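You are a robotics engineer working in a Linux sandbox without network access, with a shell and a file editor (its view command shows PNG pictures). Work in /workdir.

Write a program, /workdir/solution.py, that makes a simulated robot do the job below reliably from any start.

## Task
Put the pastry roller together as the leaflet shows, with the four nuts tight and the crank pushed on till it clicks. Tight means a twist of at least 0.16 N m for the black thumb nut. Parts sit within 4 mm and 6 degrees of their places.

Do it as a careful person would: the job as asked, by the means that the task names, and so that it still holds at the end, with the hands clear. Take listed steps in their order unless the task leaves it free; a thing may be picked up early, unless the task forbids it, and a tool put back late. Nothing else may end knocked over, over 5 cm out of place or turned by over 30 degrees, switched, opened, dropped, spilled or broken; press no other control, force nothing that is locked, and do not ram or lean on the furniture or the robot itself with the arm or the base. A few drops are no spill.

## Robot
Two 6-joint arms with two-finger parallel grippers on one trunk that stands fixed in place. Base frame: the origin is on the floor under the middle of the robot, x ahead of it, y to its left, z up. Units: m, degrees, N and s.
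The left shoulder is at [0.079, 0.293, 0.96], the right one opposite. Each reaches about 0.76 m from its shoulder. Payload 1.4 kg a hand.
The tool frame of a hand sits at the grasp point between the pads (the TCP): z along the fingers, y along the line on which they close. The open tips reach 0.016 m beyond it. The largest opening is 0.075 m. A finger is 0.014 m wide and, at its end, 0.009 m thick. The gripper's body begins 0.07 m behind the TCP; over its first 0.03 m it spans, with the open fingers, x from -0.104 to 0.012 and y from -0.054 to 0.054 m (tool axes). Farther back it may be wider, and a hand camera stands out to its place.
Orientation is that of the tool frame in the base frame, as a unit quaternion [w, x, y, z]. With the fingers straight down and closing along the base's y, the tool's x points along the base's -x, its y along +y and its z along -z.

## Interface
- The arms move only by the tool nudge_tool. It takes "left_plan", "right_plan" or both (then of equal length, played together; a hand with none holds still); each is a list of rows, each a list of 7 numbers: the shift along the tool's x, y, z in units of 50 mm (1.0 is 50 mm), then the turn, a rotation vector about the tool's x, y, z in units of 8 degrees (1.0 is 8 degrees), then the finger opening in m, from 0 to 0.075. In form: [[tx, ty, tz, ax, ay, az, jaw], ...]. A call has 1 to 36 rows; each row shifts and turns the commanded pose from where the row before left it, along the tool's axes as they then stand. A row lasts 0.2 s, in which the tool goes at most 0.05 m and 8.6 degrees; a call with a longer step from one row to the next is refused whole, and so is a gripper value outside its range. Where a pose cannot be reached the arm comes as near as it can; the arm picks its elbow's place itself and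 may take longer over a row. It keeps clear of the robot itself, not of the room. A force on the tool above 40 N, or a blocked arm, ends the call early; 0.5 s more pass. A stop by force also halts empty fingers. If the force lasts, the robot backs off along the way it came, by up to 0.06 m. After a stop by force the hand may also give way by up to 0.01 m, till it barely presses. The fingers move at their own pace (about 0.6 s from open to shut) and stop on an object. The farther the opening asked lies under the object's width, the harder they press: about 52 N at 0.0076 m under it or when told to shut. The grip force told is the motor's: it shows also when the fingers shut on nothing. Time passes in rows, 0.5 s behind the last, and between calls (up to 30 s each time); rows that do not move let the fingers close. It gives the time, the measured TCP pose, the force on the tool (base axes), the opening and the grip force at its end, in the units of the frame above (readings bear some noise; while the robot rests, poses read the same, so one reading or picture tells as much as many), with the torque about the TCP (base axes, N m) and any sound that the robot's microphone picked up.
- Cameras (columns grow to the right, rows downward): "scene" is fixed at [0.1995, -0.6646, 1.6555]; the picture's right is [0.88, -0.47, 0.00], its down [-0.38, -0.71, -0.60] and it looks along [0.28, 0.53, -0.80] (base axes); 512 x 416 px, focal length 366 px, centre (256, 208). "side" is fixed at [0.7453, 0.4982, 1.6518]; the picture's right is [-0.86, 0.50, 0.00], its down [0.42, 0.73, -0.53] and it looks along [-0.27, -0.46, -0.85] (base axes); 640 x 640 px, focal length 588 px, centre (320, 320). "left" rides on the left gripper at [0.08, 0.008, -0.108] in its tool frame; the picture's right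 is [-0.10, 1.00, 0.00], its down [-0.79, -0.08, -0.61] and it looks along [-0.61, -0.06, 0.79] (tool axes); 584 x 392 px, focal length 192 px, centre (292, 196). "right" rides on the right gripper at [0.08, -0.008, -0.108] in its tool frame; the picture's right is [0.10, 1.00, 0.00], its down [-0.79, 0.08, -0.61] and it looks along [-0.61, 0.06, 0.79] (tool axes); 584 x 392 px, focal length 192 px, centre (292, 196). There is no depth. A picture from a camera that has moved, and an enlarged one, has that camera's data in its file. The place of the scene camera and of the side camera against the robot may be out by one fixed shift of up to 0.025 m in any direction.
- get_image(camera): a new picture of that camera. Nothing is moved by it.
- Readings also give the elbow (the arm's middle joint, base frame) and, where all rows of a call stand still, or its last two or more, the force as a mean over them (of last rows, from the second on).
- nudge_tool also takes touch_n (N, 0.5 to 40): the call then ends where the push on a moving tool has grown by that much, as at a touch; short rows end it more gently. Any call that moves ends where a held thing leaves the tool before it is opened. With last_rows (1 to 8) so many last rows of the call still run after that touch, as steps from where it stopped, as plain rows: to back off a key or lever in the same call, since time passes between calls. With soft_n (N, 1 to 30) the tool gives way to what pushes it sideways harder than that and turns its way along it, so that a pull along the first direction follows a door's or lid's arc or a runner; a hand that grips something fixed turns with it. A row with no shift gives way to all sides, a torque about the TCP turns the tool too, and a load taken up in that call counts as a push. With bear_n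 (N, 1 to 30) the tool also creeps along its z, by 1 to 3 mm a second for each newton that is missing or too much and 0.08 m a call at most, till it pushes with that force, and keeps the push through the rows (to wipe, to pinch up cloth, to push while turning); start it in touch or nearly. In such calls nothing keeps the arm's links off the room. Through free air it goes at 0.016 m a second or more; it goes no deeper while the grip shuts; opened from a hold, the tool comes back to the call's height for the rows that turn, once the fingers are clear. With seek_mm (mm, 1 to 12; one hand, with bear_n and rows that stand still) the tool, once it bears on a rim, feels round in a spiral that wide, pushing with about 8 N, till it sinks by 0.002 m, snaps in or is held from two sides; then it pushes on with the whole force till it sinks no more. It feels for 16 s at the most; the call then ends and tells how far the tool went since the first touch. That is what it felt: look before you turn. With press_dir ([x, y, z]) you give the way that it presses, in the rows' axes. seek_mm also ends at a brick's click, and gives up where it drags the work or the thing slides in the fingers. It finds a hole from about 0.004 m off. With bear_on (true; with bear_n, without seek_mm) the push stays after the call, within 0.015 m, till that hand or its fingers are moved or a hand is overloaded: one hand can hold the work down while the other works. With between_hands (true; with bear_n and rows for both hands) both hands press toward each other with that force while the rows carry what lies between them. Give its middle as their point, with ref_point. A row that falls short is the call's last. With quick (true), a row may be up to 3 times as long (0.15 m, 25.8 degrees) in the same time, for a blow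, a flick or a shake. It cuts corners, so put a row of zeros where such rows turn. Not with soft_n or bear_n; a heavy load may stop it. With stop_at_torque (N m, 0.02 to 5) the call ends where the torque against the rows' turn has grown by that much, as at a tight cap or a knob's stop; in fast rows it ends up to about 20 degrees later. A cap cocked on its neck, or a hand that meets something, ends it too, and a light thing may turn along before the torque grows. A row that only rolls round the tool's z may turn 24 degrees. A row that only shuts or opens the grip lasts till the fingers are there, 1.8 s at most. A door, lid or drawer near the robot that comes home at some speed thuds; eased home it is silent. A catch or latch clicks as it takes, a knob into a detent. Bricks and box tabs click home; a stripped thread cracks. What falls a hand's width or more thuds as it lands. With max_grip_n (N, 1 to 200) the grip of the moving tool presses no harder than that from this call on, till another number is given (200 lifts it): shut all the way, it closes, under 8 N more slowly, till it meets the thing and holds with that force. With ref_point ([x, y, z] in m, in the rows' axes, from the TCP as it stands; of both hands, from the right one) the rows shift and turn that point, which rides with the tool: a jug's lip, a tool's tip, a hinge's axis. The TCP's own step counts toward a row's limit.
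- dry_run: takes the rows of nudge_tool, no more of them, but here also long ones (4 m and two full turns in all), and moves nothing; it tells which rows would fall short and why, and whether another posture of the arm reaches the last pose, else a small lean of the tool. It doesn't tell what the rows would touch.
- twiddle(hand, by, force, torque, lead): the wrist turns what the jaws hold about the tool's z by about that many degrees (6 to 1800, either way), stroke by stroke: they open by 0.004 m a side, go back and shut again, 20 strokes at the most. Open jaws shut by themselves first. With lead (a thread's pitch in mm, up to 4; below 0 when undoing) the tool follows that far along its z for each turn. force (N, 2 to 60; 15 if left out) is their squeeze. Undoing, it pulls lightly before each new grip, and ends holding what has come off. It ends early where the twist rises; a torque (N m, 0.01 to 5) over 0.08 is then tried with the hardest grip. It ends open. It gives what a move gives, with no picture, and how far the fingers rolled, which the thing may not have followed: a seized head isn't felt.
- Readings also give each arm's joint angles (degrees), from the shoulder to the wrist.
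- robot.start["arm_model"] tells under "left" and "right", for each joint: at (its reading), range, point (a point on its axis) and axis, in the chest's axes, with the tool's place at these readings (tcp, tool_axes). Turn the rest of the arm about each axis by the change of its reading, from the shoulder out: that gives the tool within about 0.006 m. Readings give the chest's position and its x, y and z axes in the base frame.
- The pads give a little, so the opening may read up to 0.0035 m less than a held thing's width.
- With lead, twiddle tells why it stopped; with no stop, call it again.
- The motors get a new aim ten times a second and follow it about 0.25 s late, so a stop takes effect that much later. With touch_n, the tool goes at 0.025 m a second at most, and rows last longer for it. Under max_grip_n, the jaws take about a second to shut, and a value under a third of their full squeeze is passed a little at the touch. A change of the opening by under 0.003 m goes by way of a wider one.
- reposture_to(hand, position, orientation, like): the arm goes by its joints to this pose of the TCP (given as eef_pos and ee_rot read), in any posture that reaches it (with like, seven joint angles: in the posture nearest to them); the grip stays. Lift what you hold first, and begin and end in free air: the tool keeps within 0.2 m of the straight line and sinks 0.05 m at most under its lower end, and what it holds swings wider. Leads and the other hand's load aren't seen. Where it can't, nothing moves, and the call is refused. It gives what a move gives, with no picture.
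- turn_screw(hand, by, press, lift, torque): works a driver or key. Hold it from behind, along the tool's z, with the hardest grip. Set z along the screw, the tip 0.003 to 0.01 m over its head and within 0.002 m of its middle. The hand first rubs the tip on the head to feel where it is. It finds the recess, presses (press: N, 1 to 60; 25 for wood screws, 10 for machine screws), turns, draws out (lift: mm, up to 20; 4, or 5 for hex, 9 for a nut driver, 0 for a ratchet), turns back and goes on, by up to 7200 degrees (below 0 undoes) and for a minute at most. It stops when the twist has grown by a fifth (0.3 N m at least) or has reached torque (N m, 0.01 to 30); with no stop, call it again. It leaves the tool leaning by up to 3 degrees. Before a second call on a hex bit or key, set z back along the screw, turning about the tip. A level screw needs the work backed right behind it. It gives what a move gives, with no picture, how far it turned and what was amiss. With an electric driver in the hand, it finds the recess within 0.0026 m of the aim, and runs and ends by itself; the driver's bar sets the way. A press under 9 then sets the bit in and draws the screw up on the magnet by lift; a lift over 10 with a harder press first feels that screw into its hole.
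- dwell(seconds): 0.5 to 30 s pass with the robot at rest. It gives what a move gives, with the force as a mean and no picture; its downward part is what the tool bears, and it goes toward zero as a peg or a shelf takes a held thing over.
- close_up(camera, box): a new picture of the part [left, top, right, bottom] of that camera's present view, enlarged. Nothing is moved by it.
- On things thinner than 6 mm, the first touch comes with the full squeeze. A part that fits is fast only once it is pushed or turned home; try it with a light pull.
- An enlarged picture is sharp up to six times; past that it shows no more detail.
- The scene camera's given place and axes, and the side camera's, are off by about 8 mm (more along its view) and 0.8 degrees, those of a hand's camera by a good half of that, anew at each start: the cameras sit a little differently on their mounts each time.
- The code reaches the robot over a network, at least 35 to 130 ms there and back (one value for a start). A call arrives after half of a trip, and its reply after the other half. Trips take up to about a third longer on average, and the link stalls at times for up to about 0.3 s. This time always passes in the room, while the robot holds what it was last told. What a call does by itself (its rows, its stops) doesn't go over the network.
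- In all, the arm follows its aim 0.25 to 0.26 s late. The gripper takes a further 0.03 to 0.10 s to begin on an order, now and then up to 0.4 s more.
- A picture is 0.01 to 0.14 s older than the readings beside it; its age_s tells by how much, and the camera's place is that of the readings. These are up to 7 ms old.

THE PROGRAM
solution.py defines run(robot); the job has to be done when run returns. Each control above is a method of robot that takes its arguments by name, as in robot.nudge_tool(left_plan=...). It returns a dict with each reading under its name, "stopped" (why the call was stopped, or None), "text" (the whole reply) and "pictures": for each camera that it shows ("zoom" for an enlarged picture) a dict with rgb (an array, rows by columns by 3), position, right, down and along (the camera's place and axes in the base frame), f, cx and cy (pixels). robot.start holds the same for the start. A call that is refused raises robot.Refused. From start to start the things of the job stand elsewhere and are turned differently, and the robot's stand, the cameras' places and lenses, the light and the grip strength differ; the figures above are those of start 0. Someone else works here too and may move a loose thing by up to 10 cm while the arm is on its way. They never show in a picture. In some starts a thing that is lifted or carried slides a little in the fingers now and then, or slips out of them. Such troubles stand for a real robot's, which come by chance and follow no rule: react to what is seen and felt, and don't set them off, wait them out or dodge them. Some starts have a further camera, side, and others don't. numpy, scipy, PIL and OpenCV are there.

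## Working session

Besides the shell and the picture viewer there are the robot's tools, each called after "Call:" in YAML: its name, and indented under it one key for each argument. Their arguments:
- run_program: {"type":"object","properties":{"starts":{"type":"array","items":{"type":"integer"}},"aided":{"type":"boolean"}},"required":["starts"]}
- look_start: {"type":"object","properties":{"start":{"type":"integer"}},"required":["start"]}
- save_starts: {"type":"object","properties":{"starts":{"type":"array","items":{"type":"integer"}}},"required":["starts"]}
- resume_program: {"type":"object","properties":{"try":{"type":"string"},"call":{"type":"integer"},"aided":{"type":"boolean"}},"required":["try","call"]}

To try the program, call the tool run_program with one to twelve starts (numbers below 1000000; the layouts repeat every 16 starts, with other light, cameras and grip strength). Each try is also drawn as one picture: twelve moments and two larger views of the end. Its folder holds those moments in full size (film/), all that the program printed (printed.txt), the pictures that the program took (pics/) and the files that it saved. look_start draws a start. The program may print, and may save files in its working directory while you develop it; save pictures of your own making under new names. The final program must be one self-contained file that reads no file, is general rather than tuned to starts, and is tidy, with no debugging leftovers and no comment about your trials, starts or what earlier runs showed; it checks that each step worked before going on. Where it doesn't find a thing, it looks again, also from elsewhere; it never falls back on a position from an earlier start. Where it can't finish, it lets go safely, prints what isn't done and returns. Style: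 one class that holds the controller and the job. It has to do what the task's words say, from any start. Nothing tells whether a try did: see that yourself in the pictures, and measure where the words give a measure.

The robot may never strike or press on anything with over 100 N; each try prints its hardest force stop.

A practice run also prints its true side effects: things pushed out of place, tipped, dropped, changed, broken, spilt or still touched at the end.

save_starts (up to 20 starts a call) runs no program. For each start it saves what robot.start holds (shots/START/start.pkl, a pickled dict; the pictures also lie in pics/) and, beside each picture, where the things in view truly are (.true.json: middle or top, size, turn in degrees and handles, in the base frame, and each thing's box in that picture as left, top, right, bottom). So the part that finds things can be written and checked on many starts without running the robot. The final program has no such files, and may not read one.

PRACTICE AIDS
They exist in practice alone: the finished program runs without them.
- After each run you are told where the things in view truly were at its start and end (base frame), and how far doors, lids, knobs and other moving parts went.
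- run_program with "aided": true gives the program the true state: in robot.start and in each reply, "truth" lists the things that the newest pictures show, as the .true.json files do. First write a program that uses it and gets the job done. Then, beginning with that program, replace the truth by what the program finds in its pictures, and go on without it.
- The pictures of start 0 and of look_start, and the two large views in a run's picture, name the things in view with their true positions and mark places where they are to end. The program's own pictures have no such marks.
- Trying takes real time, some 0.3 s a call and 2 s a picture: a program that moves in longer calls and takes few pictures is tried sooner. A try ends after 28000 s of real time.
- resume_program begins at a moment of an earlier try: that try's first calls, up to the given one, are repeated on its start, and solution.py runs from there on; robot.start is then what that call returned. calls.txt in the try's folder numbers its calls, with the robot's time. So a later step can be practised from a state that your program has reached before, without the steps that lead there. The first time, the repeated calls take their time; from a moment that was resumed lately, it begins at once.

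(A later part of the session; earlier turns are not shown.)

Call:
run_program:
  starts: [104,105,106,107,96,97,98,93,94,95,108,100]

```text
start 104: the program ran to its end; ended at 1992 s after 959 calls; force stops 0; side effects: none; picture: runs/051_start104/film.png
truly, at the start (base frame, m): pastry roller base middle [0.367, -0.261, 0.812], turned 88.0 degrees; riser block middle [0.302, 0.17, 0.764], turned -110.0 degrees; riser block middle [0.357, -0.014, 0.764], turned 66.0 degrees; lower bearing middle [0.39, 0.035, 0.754], turned -90.0 degrees; lower bearing middle [0.448, -0.115, 0.75], turned -77.0 degrees; middle bearing middle [0.594, 0.099, 0.76], turned 160.0 degrees; middle bearing middle [0.612, -0.005, 0.76], turned 166.0 degrees; bearing cap middle [0.501, 0.121, 0.754], turned 31.0 degrees; bearing cap middle [0.41, 0.27, 0.75], turned 81.0 degrees; long drive roller middle [0.286, -0.567, 0.767], turned 180.0 degrees; short top roller middle [0.361, -0.558, 0.767], turned 180.0 degrees; feed table middle [0.491, -0.518, 0.791], turned 21.0 degrees; flour pan middle [0.6, -0.323, 0.753], turned 96.0 degrees; black thumb nut middle [0.271, 0.272, 0.749], turned 170.0 degrees; black thumb nut middle [0.361, 0.103, 0.753], turned 180.0 degrees; black thumb nut middle [0.257, 0.061, 0.753], turned -10.0 degrees
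truly, at the end (base frame, m): pastry roller base middle [0.366, -0.261, 0.812], turned 88.0 degrees; riser block middle [0.364, -0.332, 0.776], turned -92.0 degrees; riser block middle [0.37, -0.191, 0.776], turned 88.0 degrees; lower bearing middle [0.369, -0.19, 0.806], turned -92.0 degrees; lower bearing middle [0.363, -0.332, 0.806], turned -93.0 degrees; middle bearing middle [0.363, -0.331, 0.836], turned 87.0 degrees; middle bearing middle [0.369, -0.191, 0.836], turned 88.0 degrees; bearing cap middle [0.369, -0.191, 0.866], turned 88.0 degrees; bearing cap middle [0.363, -0.331, 0.866], turned -93.0 degrees; long drive roller middle [0.365, -0.261, 0.816], turned -3.0 degrees; short top roller middle [0.365, -0.267, 0.856], turned -2.0 degrees; feed table middle [0.443, -0.264, 0.803], turned 87.0 degrees; flour pan middle [0.291, -0.258, 0.769], turned -92.0 degrees; black thumb nut middle [0.392, -0.332, 0.885], turned -175.0 degrees; black thumb nut middle [0.397, -0.192, 0.885], turned 1.0 degrees; black thumb nut middle [0.336, -0.33, 0.885], turned 76.0 degrees
[117] the lower bearing is not where it was
[765] the pan does not go in
[792] the pan does not sit at its place
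[801] the pan does not sit at its place
[815] the fingers did not close on the pan

start 105: the program ran to its end; ended at 1996 s after 909 calls; force stops 0; side effects: none; picture: runs/051_start105/film.png
truly, at the start (base frame, m): pastry roller base middle [0.363, -0.249, 0.812], turned 93.0 degrees; riser block middle [0.309, 0.235, 0.764], turned 89.0 degrees; riser block middle [0.361, 0.025, 0.764], turned 134.0 degrees; lower bearing middle [0.34, 0.085, 0.754], turned -90.0 degrees; lower bearing middle [0.286, 0.15, 0.754], turned 117.0 degrees; middle bearing middle [0.362, -0.075, 0.76], turned -137.0 degrees; middle bearing middle [0.229, 0.321, 0.76], turned 156.0 degrees; bearing cap middle [0.472, 0.087, 0.754], turned -25.0 degrees; bearing cap middle [0.554, -0.115, 0.75], turned 179.0 degrees; long drive roller middle [0.236, -0.517, 0.767], turned 180.0 degrees; short top roller middle [0.311, -0.508, 0.767], turned 180.0 degrees; feed table middle [0.44, -0.422, 0.791], turned -11.0 degrees; flour pan middle [0.544, -0.307, 0.753], turned 78.0 degrees; black thumb nut middle [0.274, 0.005, 0.753], turned -102.0 degrees; black thumb nut middle [0.196, -0.198, 0.749], turned -149.0 degrees; black thumb nut middle [0.461, 0.21, 0.753], turned -135.0 degrees
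truly, at the end (base frame, m): pastry roller base middle [0.351, -0.251, 0.812], turned 98.0 degrees; riser block middle [0.36, -0.321, 0.776], turned 98.0 degrees; riser block middle [0.34, -0.182, 0.776], turned 99.0 degrees; lower bearing middle [0.34, -0.182, 0.806], turned -82.0 degrees; lower bearing middle [0.361, -0.321, 0.806], turned 98.0 degrees; middle bearing middle [0.341, -0.182, 0.836], turned 98.0 degrees; middle bearing middle [0.361, -0.321, 0.836], turned 98.0 degrees; bearing cap middle [0.361, -0.321, 0.866], turned -82.0 degrees; bearing cap middle [0.341, -0.182, 0.866], turned -82.0 degrees; long drive roller middle [0.349, -0.249, 0.816], turned 8.0 degrees; short top roller middle [0.352, -0.257, 0.856], turned 8.0 degrees; feed table middle [0.461, -0.087, 0.787], turned 0.0 degrees; flour pan middle [0.275, -0.263, 0.769], turned 99.0 degrees; black thumb nut middle [0.333, -0.324, 0.885], turned -67.0 degrees; black thumb nut middle [0.368, -0.178, 0.885], turned -80.0 degrees; black thumb nut middle [0.388, -0.316, 0.885], turned -88.0 degrees
[65] the nut is not where it was
[783] the base is not where it was
[800] the base was not found
[817] the base was not found
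[834] the base was not found
[851] the base was not found
[868] the base was not found
[885] the base was not found
Stopped because the base was not found. Not done: 1 x feed table, 1 x crank

start 106: the program ran to its end; ended at 2853 s after 1329 calls; force stops 1, the hardest at 40 N; side effects: none; picture: runs/051_start106/film.png
truly, at the start (base frame, m): pastry roller base middle [0.51, -0.082, 0.812], turned -105.0 degrees; riser block middle [0.267, 0.033, 0.76], turned -161.0 degrees; riser block middle [0.39, 0.175, 0.764], turned -90.0 degrees; lower bearing middle [0.515, 0.225, 0.754], turned 68.0 degrees; lower bearing middle [0.376, 0.337, 0.754], turned -104.0 degrees; middle bearing middle [0.433, 0.083, 0.76], turned -76.0 degrees; middle bearing middle [0.496, 0.318, 0.764], turned -176.0 degrees; bearing cap middle [0.502, 0.175, 0.754], turned -90.0 degrees; bearing cap middle [0.576, 0.081, 0.75], turned 77.0 degrees; long drive roller middle [0.286, -0.367, 0.767], turned 180.0 degrees; short top roller middle [0.361, -0.358, 0.767], turned 180.0 degrees; feed table middle [0.582, -0.268, 0.789], turned 14.0 degrees; flour pan middle [0.44, -0.305, 0.757], turned -90.0 degrees; black thumb nut middle [0.237, 0.432, 0.749], turned 2.0 degrees; black thumb nut middle [0.296, 0.331, 0.753], turned -135.0 degrees; black thumb nut middle [0.298, -0.048, 0.749], turned -128.0 degrees
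truly, at the end (base frame, m): pastry roller base middle [0.51, -0.082, 0.812], turned -105.0 degrees; riser block middle [0.493, -0.15, 0.776], turned 75.0 degrees; riser block middle [0.527, -0.015, 0.776], turned -105.0 degrees; lower bearing middle [0.527, -0.015, 0.806], turned 75.0 degrees; lower bearing middle [0.492, -0.15, 0.806], turned -104.0 degrees; middle bearing middle [0.492, -0.15, 0.836], turned -105.0 degrees; middle bearing middle [0.527, -0.015, 0.836], turned -105.0 degrees; bearing cap middle [0.527, -0.015, 0.866], turned -104.0 degrees; bearing cap middle [0.492, -0.149, 0.866], turned -105.0 degrees; long drive roller middle [0.51, -0.084, 0.816], turned -15.0 degrees; short top roller middle [0.512, -0.074, 0.856], turned 166.0 degrees; feed table middle [0.574, -0.331, 0.779], turned -16.0 degrees; flour pan middle [0.44, -0.305, 0.757], turned -90.0 degrees; black thumb nut middle [0.651, -0.006, 0.752], turned -93.0 degrees; black thumb nut middle [0.465, -0.143, 0.885], turned -96.0 degrees; black thumb nut middle [0.519, -0.157, 0.885], turned -6.0 degrees
[579] the nut is not on the base
[677] the nut is not tight
[860] the nut is not where it was
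[872] the nut is not where it was
[881] the nut is not where it was
[1019] the nut is not where it was
[1066] the nut is not where it was
[1077] the nut is not where it was
[1175] the nut is not where it was
Stopped because no grasp for the nut is within reach. Not done: 1 x nut, 1 x pan, 1 x feed table, 1 x crank

start 107: the program ran to its end; ended at 2703 s after 1327 calls; force stops 0; side effects: none; picture: runs/051_start107/film.png
truly, at the start (base frame, m): pastry roller base middle [0.419, 0.081, 0.812], turned -82.0 degrees; riser block middle [0.418, 0.595, 0.76], turned 83.0 degrees; riser block middle [0.57, 0.368, 0.764], turned 52.0 degrees; lower bearing middle [0.598, 0.611, 0.75], turned -124.0 degrees; lower bearing middle [0.438, 0.424, 0.754], turned -93.0 degrees; middle bearing middle [0.644, 0.231, 0.76], turned -64.0 degrees; middle bearing middle [0.552, 0.505, 0.764], turned -90.0 degrees; bearing cap middle [0.673, 0.358, 0.75], turned 130.0 degrees; bearing cap middle [0.633, 0.131, 0.75], turned 39.0 degrees; long drive roller middle [0.336, -0.217, 0.767], turned 180.0 degrees; short top roller middle [0.411, -0.208, 0.767], turned 180.0 degrees; feed table middle [0.621, 0.009, 0.787], turned 116.0 degrees; flour pan middle [0.491, -0.174, 0.757], turned 105.0 degrees; black thumb nut middle [0.416, 0.479, 0.753], turned 109.0 degrees; black thumb nut middle [0.473, 0.504, 0.753], turned 125.0 degrees; black thumb nut middle [0.355, 0.458, 0.753], turned -8.0 degrees
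truly, at the end (base frame, m): pastry roller base middle [0.419, 0.081, 0.812], turned -82.0 degrees; riser block middle [0.409, 0.151, 0.776], turned 97.0 degrees; riser block middle [0.427, 0.012, 0.776], turned 97.0 degrees; lower bearing middle [0.409, 0.151, 0.806], turned -82.0 degrees; lower bearing middle [0.427, 0.012, 0.806], turned -83.0 degrees; middle bearing middle [0.41, 0.151, 0.836], turned -82.0 degrees; middle bearing middle [0.427, 0.011, 0.836], turned -83.0 degrees; bearing cap middle [0.409, 0.151, 0.866], turned 97.0 degrees; bearing cap middle [0.427, 0.012, 0.866], turned 99.0 degrees; long drive roller middle [0.418, 0.082, 0.816], turned -173.0 degrees; short top roller middle [0.418, 0.089, 0.856], turned -173.0 degrees; feed table middle [0.341, 0.072, 0.803], turned 97.0 degrees; flour pan middle [0.495, 0.09, 0.769], turned 98.0 degrees; black thumb nut middle [0.4, 0.008, 0.885], turned 66.0 degrees; black thumb nut middle [0.456, 0.015, 0.885], turned 131.0 degrees; black thumb nut middle [0.437, 0.154, 0.885], turned -107.0 degrees
[842] the crank is not on the base
[895] the crank is not on the base
[960] the crank is not on the base
[1033] the crank is not on the base
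[1171] the crank does not click
[1223] the crank does not click
[1274] the crank does not click
Stopped because the crank does not click. Not done: 1 x crank

start 96: the program ran to its end; ended at 3981 s after 1451 calls; force stops 0; side effects: pr crank on the floor; picture: runs/051_start96/film.png
truly, at the start (base frame, m): pastry roller base middle [0.421, -0.153, 0.812], turned 173.0 degrees; riser block middle [0.386, 0.248, 0.764], turned -156.0 degrees; riser block middle [0.637, -0.156, 0.76], turned -153.0 degrees; lower bearing middle [0.551, 0.212, 0.754], turned 45.0 degrees; lower bearing middle [0.66, 0.385, 0.75], turned 43.0 degrees; middle bearing middle [0.537, 0.397, 0.76], turned -85.0 degrees; middle bearing middle [0.707, -0.054, 0.76], turned -21.0 degrees; bearing cap middle [0.483, 0.141, 0.754], turned -173.0 degrees; bearing cap middle [0.504, 0.277, 0.754], turned 86.0 degrees; long drive roller middle [0.396, -0.491, 0.767], turned -171.0 degrees; short top roller middle [0.469, -0.47, 0.767], turned -171.0 degrees; feed table middle [0.628, -0.262, 0.787], turned 175.0 degrees; flour pan middle [0.538, -0.405, 0.757], turned -81.0 degrees; black thumb nut middle [0.385, 0.366, 0.749], turned 37.0 degrees; black thumb nut middle [0.572, -0.043, 0.749], turned -73.0 degrees; black thumb nut middle [0.454, 0.056, 0.753], turned 50.0 degrees
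truly, at the end (base frame, m): pastry roller base middle [0.421, -0.153, 0.812], turned 173.0 degrees; riser block middle [0.351, -0.144, 0.776], turned 173.0 degrees; riser block middle [0.49, -0.161, 0.776], turned -7.0 degrees; lower bearing middle [0.351, -0.144, 0.806], turned -7.0 degrees; lower bearing middle [0.49, -0.162, 0.806], turned -7.0 degrees; middle bearing middle [0.351, -0.144, 0.836], turned 173.0 degrees; middle bearing middle [0.491, -0.161, 0.836], turned -7.0 degrees; bearing cap middle [0.351, -0.144, 0.866], turned 173.0 degrees; bearing cap middle [0.491, -0.161, 0.866], turned -7.0 degrees; long drive roller middle [0.418, -0.152, 0.816], turned 82.0 degrees; short top roller middle [0.43, -0.154, 0.856], turned 83.0 degrees; feed table middle [0.43, -0.076, 0.803], turned 173.0 degrees; flour pan middle [0.41, -0.228, 0.769], turned -7.0 degrees; black thumb nut middle [0.493, -0.133, 0.885], turned 176.0 degrees; black thumb nut middle [0.487, -0.189, 0.885], turned 25.0 degrees; black thumb nut middle [0.348, -0.172, 0.885], turned 87.0 degrees
[157] the fingers did not get to the lower bearing
[358] the cap is not where it was
[871] the crank is not on the base
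[977] the crank is not on the base
[1081] the crank is not on the base
[1185] the crank is not on the base
[1291] the crank is not on the base
[1395] the crank is not on the base
                  ~~~~~~~~~~~^^^^^^^^^^
  File "solution.py", line 2244, in expose
    r=super().expose(arm,box); open('shots.txt','a').write('%d\n'%SPY[0].n)
  File "solution.py", line 1132, in expose
    self.robot.close_up(camera=arm.name, box=[float(b) for b in box]))
    ~~~~~~~~~~~~~~~~~~~^^^^^^^^^^^^^^^^^^^^^^^^^^^^^^^^^^^^^^^^^^^^^^
  File "solution.py", line 2215, in call
    if s.n>CAP[0]: log('CAPPED'); raise Capped()
                                  ^^^^^^^^^^^^^^
<run_path>.Capped

start 97: the program ran to its end; ended at 1885 s after 866 calls; force stops 0; side effects: none; picture: runs/051_start97/film.png
truly, at the start (base frame, m): pastry roller base middle [0.43, -0.05, 0.812], turned -90.0 degrees; riser block middle [0.472, 0.502, 0.76], turned -33.0 degrees; riser block middle [0.45, 0.338, 0.764], turned 81.0 degrees; lower bearing middle [0.397, 0.077, 0.75], turned -92.0 degrees; lower bearing middle [0.336, 0.349, 0.754], turned 121.0 degrees; middle bearing middle [0.582, 0.224, 0.764], turned -15.0 degrees; middle bearing middle [0.489, 0.237, 0.764], turned 119.0 degrees; bearing cap middle [0.605, 0.463, 0.75], turned 46.0 degrees; bearing cap middle [0.662, 0.172, 0.75], turned 11.0 degrees; long drive roller middle [0.325, -0.379, 0.767], turned -177.0 degrees; short top roller middle [0.399, -0.366, 0.767], turned -177.0 degrees; feed table middle [0.51, -0.242, 0.789], turned -114.0 degrees; flour pan middle [0.627, 0.003, 0.753], turned 5.0 degrees; black thumb nut middle [0.416, 0.199, 0.753], turned -127.0 degrees; black thumb nut middle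 [0.384, 0.433, 0.749], turned -32.0 degrees; black thumb nut middle [0.297, 0.453, 0.749], turned -90.0 degrees
truly, at the end (base frame, m): pastry roller base middle [0.43, -0.05, 0.812], turned -90.0 degrees; riser block middle [0.43, -0.121, 0.776], turned -90.0 degrees; riser block middle [0.43, 0.02, 0.776], turned 90.0 degrees; lower bearing middle [0.43, -0.12, 0.806], turned -90.0 degrees; lower bearing middle [0.43, 0.02, 0.806], turned 90.0 degrees; middle bearing middle [0.431, 0.02, 0.836], turned -90.0 degrees; middle bearing middle [0.43, -0.12, 0.836], turned 89.0 degrees; bearing cap middle [0.43, -0.12, 0.866], turned 89.0 degrees; bearing cap middle [0.431, 0.019, 0.866], turned 90.0 degrees; long drive roller middle [0.43, -0.051, 0.816], turned 180.0 degrees; short top roller middle [0.431, -0.042, 0.856], turned 180.0 degrees; feed table middle [0.353, -0.05, 0.803], turned -90.0 degrees; flour pan middle [0.508, -0.05, 0.769], turned -90.0 degrees; black thumb nut middle [0.402, 0.02, 0.885], turned -37.0 degrees; black thumb nut middle [0.458, 0.02, 0.885], turned -15.0 degrees; black thumb nut middle [0.402, -0.12, 0.885], turned -137.0 degrees
[545] the nut is not where it was

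start 98: the program ran to its end; ended at 1855 s after 838 calls; force stops 0; side effects: none; picture: runs/051_start98/film.png
truly, at the start (base frame, m): pastry roller base middle [0.425, -0.124, 0.812], turned -76.0 degrees; riser block middle [0.348, 0.301, 0.764], turned -172.0 degrees; riser block middle [0.45, 0.438, 0.76], turned 98.0 degrees; lower bearing middle [0.5, 0.191, 0.754], turned 117.0 degrees; lower bearing middle [0.44, 0.245, 0.754], turned -90.0 degrees; middle bearing middle [0.435, 0.044, 0.76], turned -98.0 degrees; middle bearing middle [0.629, 0.359, 0.76], turned 72.0 degrees; bearing cap middle [0.611, -0.061, 0.75], turned -157.0 degrees; bearing cap middle [0.561, 0.031, 0.75], turned 88.0 degrees; long drive roller middle [0.336, -0.417, 0.767], turned 180.0 degrees; short top roller middle [0.411, -0.408, 0.767], turned 180.0 degrees; feed table middle [0.596, -0.36, 0.789], turned 149.0 degrees; flour pan middle [0.49, -0.355, 0.757], turned -90.0 degrees; black thumb nut middle [0.574, 0.251, 0.753], turned 53.0 degrees; black thumb nut middle [0.353, 0.184, 0.753], turned -81.0 degrees; black thumb nut middle [0.285, 0.041, 0.749], turned 14.0 degrees
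truly, at the end (base frame, m): pastry roller base middle [0.425, -0.124, 0.812], turned -76.0 degrees; riser block middle [0.441, -0.192, 0.776], turned 104.0 degrees; riser block middle [0.409, -0.056, 0.776], turned 103.0 degrees; lower bearing middle [0.442, -0.192, 0.806], turned 103.0 degrees; lower bearing middle [0.409, -0.056, 0.806], turned 103.0 degrees; middle bearing middle [0.441, -0.192, 0.836], turned -76.0 degrees; middle bearing middle [0.409, -0.056, 0.836], turned 103.0 degrees; bearing cap middle [0.408, -0.056, 0.866], turned -76.0 degrees; bearing cap middle [0.441, -0.192, 0.866], turned 104.0 degrees; long drive roller middle [0.426, -0.124, 0.816], turned -166.0 degrees; short top roller middle [0.424, -0.118, 0.856], turned -167.0 degrees; feed table middle [0.35, -0.142, 0.803], turned -76.0 degrees; flour pan middle [0.5, -0.107, 0.769], turned -76.0 degrees; black thumb nut middle [0.435, -0.05, 0.885], turned 16.0 degrees; black thumb nut middle [0.414, -0.199, 0.885], turned 13.0 degrees; black thumb nut middle [0.469, -0.186, 0.885], turned 21.0 degrees
[732] the pan is not where it was

start 93: the program ran to its end; ended at 1834 s after 817 calls; force stops 0; side effects: none; picture: runs/051_start93/film.png
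truly, at the start (base frame, m): pastry roller base middle [0.417, -0.18, 0.812], turned 28.0 degrees; riser block middle [0.391, 0.168, 0.764], turned 124.0 degrees; riser block middle [0.564, 0.33, 0.76], turned 9.0 degrees; lower bearing middle [0.396, 0.047, 0.754], turned -141.0 degrees; lower bearing middle [0.292, 0.11, 0.754], turned 14.0 degrees; middle bearing middle [0.492, 0.108, 0.764], turned 173.0 degrees; middle bearing middle [0.502, 0.205, 0.764], turned -90.0 degrees; bearing cap middle [0.61, -0.224, 0.75], turned 168.0 degrees; bearing cap middle [0.599, -0.025, 0.75], turned -175.0 degrees; long drive roller middle [0.274, -0.524, 0.767], turned -179.0 degrees; short top roller middle [0.349, -0.513, 0.767], turned -179.0 degrees; feed table middle [0.552, -0.4, 0.789], turned 28.0 degrees; flour pan middle [0.427, -0.458, 0.757], turned -89.0 degrees; black thumb nut middle [0.351, 0.302, 0.749], turned 10.0 degrees; black thumb nut middle [0.233, -0.142, 0.749], turned -140.0 degrees; black thumb nut middle [0.26, 0.291, 0.749], turned -103.0 degrees
truly, at the end (base frame, m): pastry roller base middle [0.417, -0.18, 0.812], turned 28.0 degrees; riser block middle [0.478, -0.147, 0.776], turned 28.0 degrees; riser block middle [0.355, -0.213, 0.776], turned 28.0 degrees; lower bearing middle [0.479, -0.147, 0.806], turned -152.0 degrees; lower bearing middle [0.355, -0.212, 0.806], turned -152.0 degrees; middle bearing middle [0.478, -0.146, 0.836], turned 28.0 degrees; middle bearing middle [0.356, -0.213, 0.836], turned -152.0 degrees; bearing cap middle [0.479, -0.147, 0.866], turned 28.0 degrees; bearing cap middle [0.354, -0.213, 0.866], turned 28.0 degrees; long drive roller middle [0.417, -0.179, 0.816], turned -62.0 degrees; short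 top roller middle [0.412, -0.182, 0.856], turned -62.0 degrees; feed table middle [0.452, -0.248, 0.803], turned 28.0 degrees; flour pan middle [0.38, -0.111, 0.769], turned 28.0 degrees; black thumb nut middle [0.368, -0.238, 0.885], turned 175.0 degrees; black thumb nut middle [0.465, -0.122, 0.885], turned 79.0 degrees; black thumb nut middle [0.492, -0.172, 0.885], turned -71.0 degrees

start 94: the program ran to its end; ended at 1804 s after 791 calls; force stops 0; side effects: none; picture: runs/051_start94/film.png
truly, at the start (base frame, m): pastry roller base middle [0.368, -0.198, 0.812], turned -87.0 degrees; riser block middle [0.287, 0.239, 0.764], turned -6.0 degrees; riser block middle [0.526, 0.076, 0.764], turned -95.0 degrees; lower bearing middle [0.39, 0.135, 0.754], turned -90.0 degrees; lower bearing middle [0.487, 0.242, 0.754], turned 80.0 degrees; middle bearing middle [0.511, 0.149, 0.764], turned -4.0 degrees; middle bearing middle [0.256, 0.341, 0.76], turned -83.0 degrees; bearing cap middle [0.601, 0.17, 0.75], turned 178.0 degrees; bearing cap middle [0.588, -0.003, 0.75], turned 121.0 degrees; long drive roller middle [0.284, -0.467, 0.767], turned -179.0 degrees; short top roller middle [0.359, -0.456, 0.767], turned -179.0 degrees; feed table middle [0.595, -0.181, 0.787], turned -66.0 degrees; flour pan middle [0.494, -0.397, 0.757], turned -125.0 degrees; black thumb nut middle [0.313, 0.396, 0.749], turned 179.0 degrees; black thumb nut middle [0.497, 0.332, 0.749], turned 11.0 degrees; black thumb nut middle [0.307, 0.008, 0.749], turned -88.0 degrees
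truly, at the end (base frame, m): pastry roller base middle [0.369, -0.198, 0.812], turned -87.0 degrees; riser block middle [0.372, -0.268, 0.776], turned -87.0 degrees; riser block middle [0.366, -0.128, 0.776], turned -87.0 degrees; lower bearing middle [0.373, -0.269, 0.806], turned -87.0 degrees; lower bearing middle [0.364, -0.128, 0.806], turned 93.0 degrees; middle bearing middle [0.371, -0.268, 0.836], turned -87.0 degrees; middle bearing middle [0.365, -0.128, 0.836], turned 93.0 degrees; bearing cap middle [0.364, -0.128, 0.866], turned -87.0 degrees; bearing cap middle [0.371, -0.268, 0.866], turned 93.0 degrees; long drive roller middle [0.368, -0.198, 0.816], turned -177.0 degrees; short top roller middle [0.367, -0.192, 0.856], turned -177.0 degrees; feed table middle [0.293, -0.203, 0.803], turned 93.0 degrees; flour pan middle [0.444, -0.195, 0.769], turned 93.0 degrees; black thumb nut middle [0.337, -0.129, 0.885], turned 61.0 degrees; black thumb nut middle [0.393, -0.127, 0.885], turned -73.0 degrees; black thumb nut middle [0.344, -0.269, 0.885], turned -50.0 degrees
[717] the fingers did not get to the feed table
[729] the feed table does not sit in the hand as it should

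start 95: the program ran to its end; ended at 2755 s after 1046 calls; force stops 0; side effects: pr crank on the floor; picture: runs/051_start95/film.png
truly, at the start (base frame, m): pastry roller base middle [0.4, -0.237, 0.812], turned 175.0 degrees; riser block middle [0.318, 0.3, 0.76], turned 167.0 degrees; riser block middle [0.485, 0.024, 0.764], turned 110.0 degrees; lower bearing middle [0.517, 0.154, 0.754], turned 70.0 degrees; lower bearing middle [0.699, 0.072, 0.75], turned 177.0 degrees; middle bearing middle [0.64, 0.222, 0.76], turned -147.0 degrees; middle bearing middle [0.537, 0.21, 0.764], turned -90.0 degrees; bearing cap middle [0.607, -0.122, 0.75], turned 3.0 degrees; bearing cap middle [0.563, 0.044, 0.754], turned 2.0 degrees; long drive roller middle [0.343, -0.514, 0.767], turned 179.0 degrees; short top roller middle [0.418, -0.505, 0.767], turned 179.0 degrees; feed table middle [0.547, -0.447, 0.791], turned 128.0 degrees; flour pan middle [0.651, -0.242, 0.753], turned -61.0 degrees; black thumb nut middle [0.395, -0.073, 0.749], turned -33.0 degrees; black thumb nut middle [0.33, 0.05, 0.753], turned -93.0 degrees; black thumb nut middle [0.335, 0.136, 0.753], turned -95.0 degrees
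truly, at the end (base frame, m): pastry roller base middle [0.4, -0.237, 0.812], turned 175.0 degrees; riser block middle [0.47, -0.243, 0.776], turned 176.0 degrees; riser block middle [0.331, -0.231, 0.776], turned 176.0 degrees; lower bearing middle [0.331, -0.231, 0.806], turned -5.0 degrees; lower bearing middle [0.47, -0.243, 0.806], turned -5.0 degrees; middle bearing middle [0.47, -0.243, 0.836], turned 175.0 degrees; middle bearing middle [0.331, -0.231, 0.836], turned 175.0 degrees; bearing cap middle [0.47, -0.242, 0.866], turned 175.0 degrees; bearing cap middle [0.33, -0.231, 0.866], turned -4.0 degrees; long drive roller middle [0.4, -0.237, 0.816], turned 85.0 degrees; short top roller middle [0.409, -0.237, 0.856], turned 85.0 degrees; feed table middle [0.405, -0.159, 0.803], turned 175.0 degrees; flour pan middle [0.393, -0.313, 0.769], turned -4.0 degrees; black thumb nut middle [0.332, -0.203, 0.885], turned 62.0 degrees; black thumb nut middle [0.328, -0.259, 0.885], turned 52.0 degrees; black thumb nut middle [0.467, -0.27, 0.885], turned -138.0 degrees
[172] the fingers did not close on the lower bearing
[203] the lower bearing does not sit in the hand as it should
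[267] the fingers did not get to the lower bearing
[276] the fingers did not get to the lower bearing
[296] the fingers did not get to the lower bearing
[319] the fingers did not get to the lower bearing
[339] the fingers did not get to the lower bearing
[1014] the crank is out of reach
[1018] the crank is out of reach
[1022] the crank is out of reach
[1026] the crank is out of reach
[1032] the crank is out of reach
[1036] the crank is out of reach
[1040] the crank is out of reach
Stopped because the crank is out of reach. Not done: 1 x crank

start 108: the program ran to its end; ended at 1845 s after 790 calls; force stops 1, the hardest at 40 N; side effects: none; picture: runs/051_start108/film.png
truly, at the start (base frame, m): pastry roller base middle [0.314, -0.067, 0.812], turned 80.0 degrees; riser block middle [0.341, 0.169, 0.764], turned 53.0 degrees; riser block middle [0.235, 0.353, 0.764], turned -105.0 degrees; lower bearing middle [0.34, 0.235, 0.754], turned -90.0 degrees; lower bearing middle [0.206, 0.097, 0.75], turned -121.0 degrees; middle bearing middle [0.246, 0.163, 0.764], turned 73.0 degrees; middle bearing middle [0.308, 0.493, 0.76], turned -109.0 degrees; bearing cap middle [0.454, 0.384, 0.754], turned -89.0 degrees; bearing cap middle [0.541, -0.02, 0.75], turned 15.0 degrees; long drive roller middle [0.236, -0.367, 0.767], turned 180.0 degrees; short top roller middle [0.311, -0.358, 0.767], turned 180.0 degrees; feed table middle [0.508, -0.275, 0.789], turned 3.0 degrees; flour pan middle [0.39, -0.305, 0.757], turned -90.0 degrees; black thumb nut middle [0.435, 0.337, 0.753], turned -102.0 degrees; black thumb nut middle [0.282, 0.292, 0.753], turned -168.0 degrees; black thumb nut middle [0.224, 0.423, 0.749], turned 77.0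 degrees
truly, at the end (base frame, m): pastry roller base middle [0.313, -0.07, 0.812], turned 81.0 degrees; riser block middle [0.323, -0.001, 0.776], turned 81.0 degrees; riser block middle [0.301, -0.139, 0.776], turned -99.0 degrees; lower bearing middle [0.322, 0.0, 0.806], turned -99.0 degrees; lower bearing middle [0.301, -0.139, 0.806], turned -99.0 degrees; middle bearing middle [0.301, -0.14, 0.836], turned 81.0 degrees; middle bearing middle [0.322, -0.001, 0.836], turned -97.0 degrees; bearing cap middle [0.323, -0.001, 0.866], turned -98.0 degrees; bearing cap middle [0.302, -0.139, 0.866], turned 81.0 degrees; long drive roller middle [0.312, -0.069, 0.816], turned -9.0 degrees; short top roller middle [0.312, -0.076, 0.856], turned -9.0 degrees; feed table middle [0.389, -0.082, 0.803], turned 80.0 degrees; flour pan middle [0.238, -0.059, 0.769], turned -99.0 degrees; black thumb nut middle [0.351, -0.005, 0.885], turned -59.0 degrees; black thumb nut middle [0.295, 0.004, 0.885], turned -88.0 degrees; black thumb nut middle [0.33, -0.143, 0.885], turned -13.0 degrees

start 100: the program ran to its end; ended at 2174 s after 1026 calls; force stops 0; side effects: none; picture: runs/051_start100/film.png
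truly, at the start (base frame, m): pastry roller base middle [0.404, -0.11, 0.812], turned -92.0 degrees; riser block middle [0.497, 0.315, 0.764], turned -85.0 degrees; riser block middle [0.44, 0.125, 0.764], turned -90.0 degrees; lower bearing middle [0.378, 0.027, 0.75], turned 79.0 degrees; lower bearing middle [0.416, 0.245, 0.754], turned -94.0 degrees; middle bearing middle [0.552, 0.245, 0.764], turned -90.0 degrees; middle bearing middle [0.29, 0.424, 0.76], turned -157.0 degrees; bearing cap middle [0.668, 0.08, 0.75], turned 11.0 degrees; bearing cap middle [0.522, 0.179, 0.754], turned -10.0 degrees; long drive roller middle [0.336, -0.417, 0.767], turned 180.0 degrees; short top roller middle [0.411, -0.408, 0.767], turned 180.0 degrees; feed table middle [0.606, -0.049, 0.787], turned -77.0 degrees; flour pan middle [0.543, -0.367, 0.757], turned 43.0 degrees; black thumb nut middle [0.593, 0.393, 0.749], turned -167.0 degrees; black thumb nut middle [0.388, 0.204, 0.753], turned 6.0 degrees; black thumb nut middle [0.392, 0.301, 0.753], turned -128.0 degrees
truly, at the end (base frame, m): pastry roller base middle [0.404, -0.11, 0.812], turned -92.0 degrees; riser block middle [0.407, -0.04, 0.776], turned -92.0 degrees; riser block middle [0.403, -0.179, 0.776], turned -92.0 degrees; lower bearing middle [0.403, -0.18, 0.806], turned 89.0 degrees; lower bearing middle [0.407, -0.04, 0.806], turned -92.0 degrees; middle bearing middle [0.403, -0.181, 0.836], turned -91.0 degrees; middle bearing middle [0.407, -0.04, 0.836], turned -92.0 degrees; bearing cap middle [0.407, -0.04, 0.866], turned 88.0 degrees; bearing cap middle [0.403, -0.18, 0.866], turned -91.0 degrees; long drive roller middle [0.405, -0.11, 0.816], turned -2.0 degrees; short top roller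 middle [0.406, -0.103, 0.856], turned 178.0 degrees; feed table middle [0.327, -0.108, 0.803], turned -92.0 degrees; flour pan middle [0.481, -0.112, 0.769], turned 88.0 degrees; black thumb nut middle [0.434, -0.041, 0.885], turned -111.0 degrees; black thumb nut middle [0.43, -0.181, 0.885], turned 72.0 degrees; black thumb nut middle [0.374, -0.179, 0.885], turned 167.0 degrees
[892] the crank is not on the base
[1012] the crank is out of reach
[1018] the crank is not on the base
[1024] the crank is out of reach
[1024] the crank is out of reach
[1024] the crank is out of reach
[1024] the crank is out of reach
Stopped because the crank is out of reach. Not done: 1 x crank
```

```bash
cd /workdir; grep -h "END" runs/051_start*/log.txt; grep -c SWAY runs/051_start*/log.txt; for r in 104 107 96 97 98 93 94 95 108 100; do echo == $r; grep -n "PICK crank\|PUSH\|release crank\|SEATED crank" runs/051_start$r/log.txt | head -9 | cut -c1-170; done
```

```text
[1026 2174] END cpu 458 mem 440
[959 1992] END cpu 399 mem 452
[909 1996] END cpu 439 mem 501
[1329 2853] END cpu 759 mem 566
[1327 2703] END cpu 634 mem 493
[790 1845] END cpu 426 mem 459
[817 1834] END cpu 340 mem 443
[791 1804] END cpu 329 mem 428
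[1046 2755] END cpu 870 mem 515
[1451 3981] END cpu 1616 mem 483
[866 1885] END cpu 314 mem 482
[838 1855] END cpu 327 mem 448
runs/051_start100/log.txt:0
runs/051_start104/log.txt:0
runs/051_start105/log.txt:0
runs/051_start106/log.txt:6
runs/051_start107/log.txt:4
runs/051_start108/log.txt:0
runs/051_start93/log.txt:0
runs/051_start94/log.txt:0
runs/051_start95/log.txt:0
runs/051_start96/log.txt:0
runs/051_start97/log.txt:0
runs/051_start98/log.txt:2
== 104
660:[864 1849] PICK crank right cost 24.1 skew 0 gap 40 tool [ 436.8 -623.3  773.5 -179.7  168.5] grip [10.  -2.3 13.7]
666:[872 1864]   release crank [ 250.    65.7   16.8 -102.2    2. ]
669:[879 1883] PICK crank left cost 14.2 skew 0 gap 71 tool [ 363.9   28.5  764.2 -105.7  161.6] grip [39.5 55.3 11.7]
731:[950 1964] PUSH True 18 mm F [7.28 2.56 0.8 ]
732:[951 1966]   release crank [84.6 -0.1 72.4 -0.5  8.4]
734:[957 1982] SEATED crank [ -0.3   0.   -0.3 -92.9  -0.3   1.2] merits [0.32 0.23 0.22 0.2  0.11 0.11 0.11 0.11 0.12 0.13 0.21 0.22]
== 107
620:[788 1703] PICK crank right cost 15.8 skew 0 gap 40 tool [ 498.9 -264.6  767.2 -178.7  177.1] grip [10. -0. 11.]
626:[797 1719]   release crank [231.   82.3  21.5 -97.6   2. ]
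630:[803 1730] PICK crank right cost 13.4 skew 0 gap 71 tool [ 498.8 -190.1  763.5   89.5  159.4] grip [39.5 52.3 11.7]
654:[833 1761] PUSH False 30 mm F [ 7.62 -2.57  1.7 ]
655:[834 1763]   release crank [92.9 -1.4 73.6 -2.9 51.5]
664:[851 1834] PICK crank right cost 29.5 skew 0 gap 40 tool [453.3 -95.6 782.8 -76.6 163.5] grip [10.  -6.4 11.4]
670:[859 1850]   release crank [286.2  74.7  18.1 -82.5   1.9]
673:[865 1862] PICK crank right cost 16.7 skew 0 gap 71 tool [ 511.9 -256.2  765.3  103.5  152. ] grip [39.5 53.4 11.3]
692:[886 1886] PUSH False 30 mm F [ 6.75 -3.68  1.5 ]
== 96
654:[833 1964] PICK crank right cost 13.8 skew 0 gap 40 tool [ 553.3 -512.1  771.2 -169.8  152.8] grip [10.  -4.5 12.8]
662:[842 1979]   release crank [-160.7  205.2   16.8   37.3    2.3]
665:[848 1993] PICK crank right cost 8.8 skew 0 gap 71 tool [ 541.2 -439.1  765.8  120.1  168.8] grip [39.5 47.7 11.7]
678:[862 2017] PUSH False 0 mm F [ 1.33 -0.14 -0.1 ]
679:[863 2019]   release crank [88.8 -0.1 74.  -1.3 37.6]
== 97
629:[815 1806] PICK crank right cost 11.9 skew 0 gap 40 tool [ 494.8 -420.3  767.8 -176.4  176.6] grip [10.  -1.2 10.9]
635:[822 1820]   release crank [233.7  50.5  15.4 -74.5   2. ]
639:[828 1830] PICK crank right cost 8.3 skew 0 gap 71 tool [ 465.5 -343.1  766.3  105.1  175.9] grip [39.5 48.8 11.9]
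665:[859 1866] PUSH True 12 mm F [ 4.22 -1.86 -0.8 ]
666:[860 1868]   release crank [87.7 -0.7 77.6 -0.5 15. ]
668:[864 1874] SEATED crank [  0.6  -0.2  -0.2 -84.4   1.5   0.8] merits [0.26 0.21 0.23 0.23 0.22 0.2  0.18 0.13 0.14 0.15 0.23 0.23]
== 98
612:[786 1776] PICK crank right cost 13.3 skew 0 gap 40 tool [ 493.9 -466.8  770.9  179.9  175.4] grip [10.  -1.2 10.9]
618:[795 1791]   release crank [233.6  29.1  19.7 -88.4   1.8]
621:[801 1801] PICK crank right cost 11.0 skew 0 gap 71 tool [ 483.5 -408.   769.3  104.8  168.5] grip [39.5 50.7 11.7]
645:[831 1834] PUSH True 12 mm F [ 3.32  0.56 -0.1 ]
646:[832 1836]   release crank [87.1 -0.6 76.5  0.1 22.3]
648:[836 1842] SEATED crank [  0.6   0.3   1.5 -90.7  -0.7   0. ] merits [0.17 0.24 0.25 0.25 0.25 0.25 0.25 0.24 0.24 0.25 0.25 0.25]
== 93
592:[771 1733] PICK crank right cost 13.5 skew 0 gap 71 tool [ 486.8 -597.3  765.8 -177.6  162.1] grip [39.5 49.6 11.3]
598:[779 1758]   release crank [-114.9 -244.1   17.9 -178.3    1.8]
601:[785 1770] PICK crank right cost 8.2 skew 0 gap 71 tool [ 421.6 -514.   766.   120.2  176.1] grip [39.5 48.8 11.9]
623:[810 1806] PUSH True 6 mm F [ 6.3   1.39 -0.8 ]
624:[811 1807]   release crank [85.3  0.4 77.3  0.7 22. ]
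626:[815 1818] SEATED crank [  4.5   0.7  -1.2 -87.3   2.6   2.6] merits [0.06 0.06 0.06 0.06 0.07 0.07 0.08 0.07 0.07 0.12 0.19 0.12]
== 94
603:[769 1760] PICK crank right cost 7.1 skew 0 gap 71 tool [ 485.2 -548.5  767.7 -178.3  168.7] grip [39.5 47.7 11.7]
619:[784 1781] PUSH True 12 mm F [ 3.54  0.97 -0.6 ]
620:[785 1783]   release crank [86.4  0.5 77.2  0.1 29.6]
622:[789 1790] SEATED crank [ -0.1   0.1   0.9 -82.2  -0.9  -0. ] merits [0.24 0.22 0.2  0.25 0.2  0.24 0.2  0.08 0.09 0.08 0.09 0.09]
== 95
739:[978 2513] PICK crank right cost 11.6 skew 0 gap 40 tool [ 495.5 -561.1  771.4 -180.   160.5] grip [10.  -3.4 13.3]
745:[986 2528]   release crank [-130.   234.6   20.   -25.3    2. ]
748:[992 2540] PICK crank right cost 5.4 skew 0 gap 71 tool [ 445.3 -505.3  766.4   59.8  167.9] grip [39.5 51.2 11.9]
761:[1005 2561] PUSH False 0 mm F [3.72 1.19 0.9 ]
762:[1006 2563]   release crank [87.3 -0.9 74.2  0.6  7.4]
767:[1014 2590] SEATED crank [ -3.9  -0.9   0.1 -12.5   2.7   0.9] merits [0.11 0.1  0.09 0.08 0.07 0.07 0.03 0.08 0.07 0.06 0.06 0.06]
772:[1018 2610] SEATED crank [ -0.9   0.2  -0.1 -90.3   0.3   0.5] merits [0.2  0.19 0.19 0.19 0.19 0.2  0.2  0.2  0.19 0.2  0.2  0.18]
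777:[1022 2632] SEATED crank [ -1.    0.5  -0.2 -90.3  -0.3   1. ] merits [0.2  0.19 0.2  0.2  0.2  0.2  0.19 0.2  0.19 0.2  0.2  0.18]
782:[1026 2654] SEATED crank [ -0.7   0.8  -0.3 -90.3   0.1   0.3] merits [0.07 0.11 0.11 0.15 0.07 0.1  0.1  0.12 0.08 0.13 0.1  0.09]
== 108
594:[738 1741] PICK crank right cost 14.6 skew 0 gap 40 tool [ 403.2 -409.5  769.8 -178.7  175.6] grip [10. -0. 11.]
600:[746 1755]   release crank [-270.7 -122.8   17.   -97.2    2.1]
603:[752 1771] PICK crank right cost 13.4 skew 0 gap 71 tool [ 449.6 -302.8  764.8 -105.   151.2] grip [39.5 53.4 11.3]
628:[781 1813] PUSH True 24 mm F [ 8.15 -0.64 -1.7 ]
629:[782 1815]   release crank [86.1  0.3 73.1  0.5 15. ]
631:[788 1831] SEATED crank [  1.   -0.3  -0.1 -92.4  -0.2   0.3] merits [0.31 0.26 0.26 0.27 0.23 0.24 0.27 0.26 0.26 0.27 0.23 0.24]
== 100
656:[844 1826] PICK crank right cost 19.8 skew 0 gap 71 tool [ 550.8 -503.2  766.9 -179.5  161.3] grip [39.5 49.6 11.3]
664:[854 1849]   release crank [299.7  58.5  17.3  77.4   2.1]
667:[860 1859] PICK crank right cost 5.2 skew 0 gap 71 tool [ 508.9 -380.4  766.1 -105.1  175.2] grip [39.5 50.  12. ]
686:[883 1886] PUSH False 0 mm F [ 0.58 -2.08 -0.9 ]
687:[884 1888]   release crank [88.3 -1.2 76.4  0.4  8.4]
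696:[901 1962] PICK crank right cost 26.5 skew 0 gap 40 tool [ 356.2 -259.2  764.4 -134.5  138.7] grip [10.  -6.4 11.4]
702:[909 1979]   release crank [266.9 133.3  18.6 -72.8   2. ]
705:[915 1989] PICK crank right cost 10.5 skew 0 gap 71 tool [ 512.5 -450.   766.8  104.3  175.2] grip [39.5 48.8 11.9]
772:[1005 2082] PUSH False 0 mm F [-0.1 -0.  -0.5]
```

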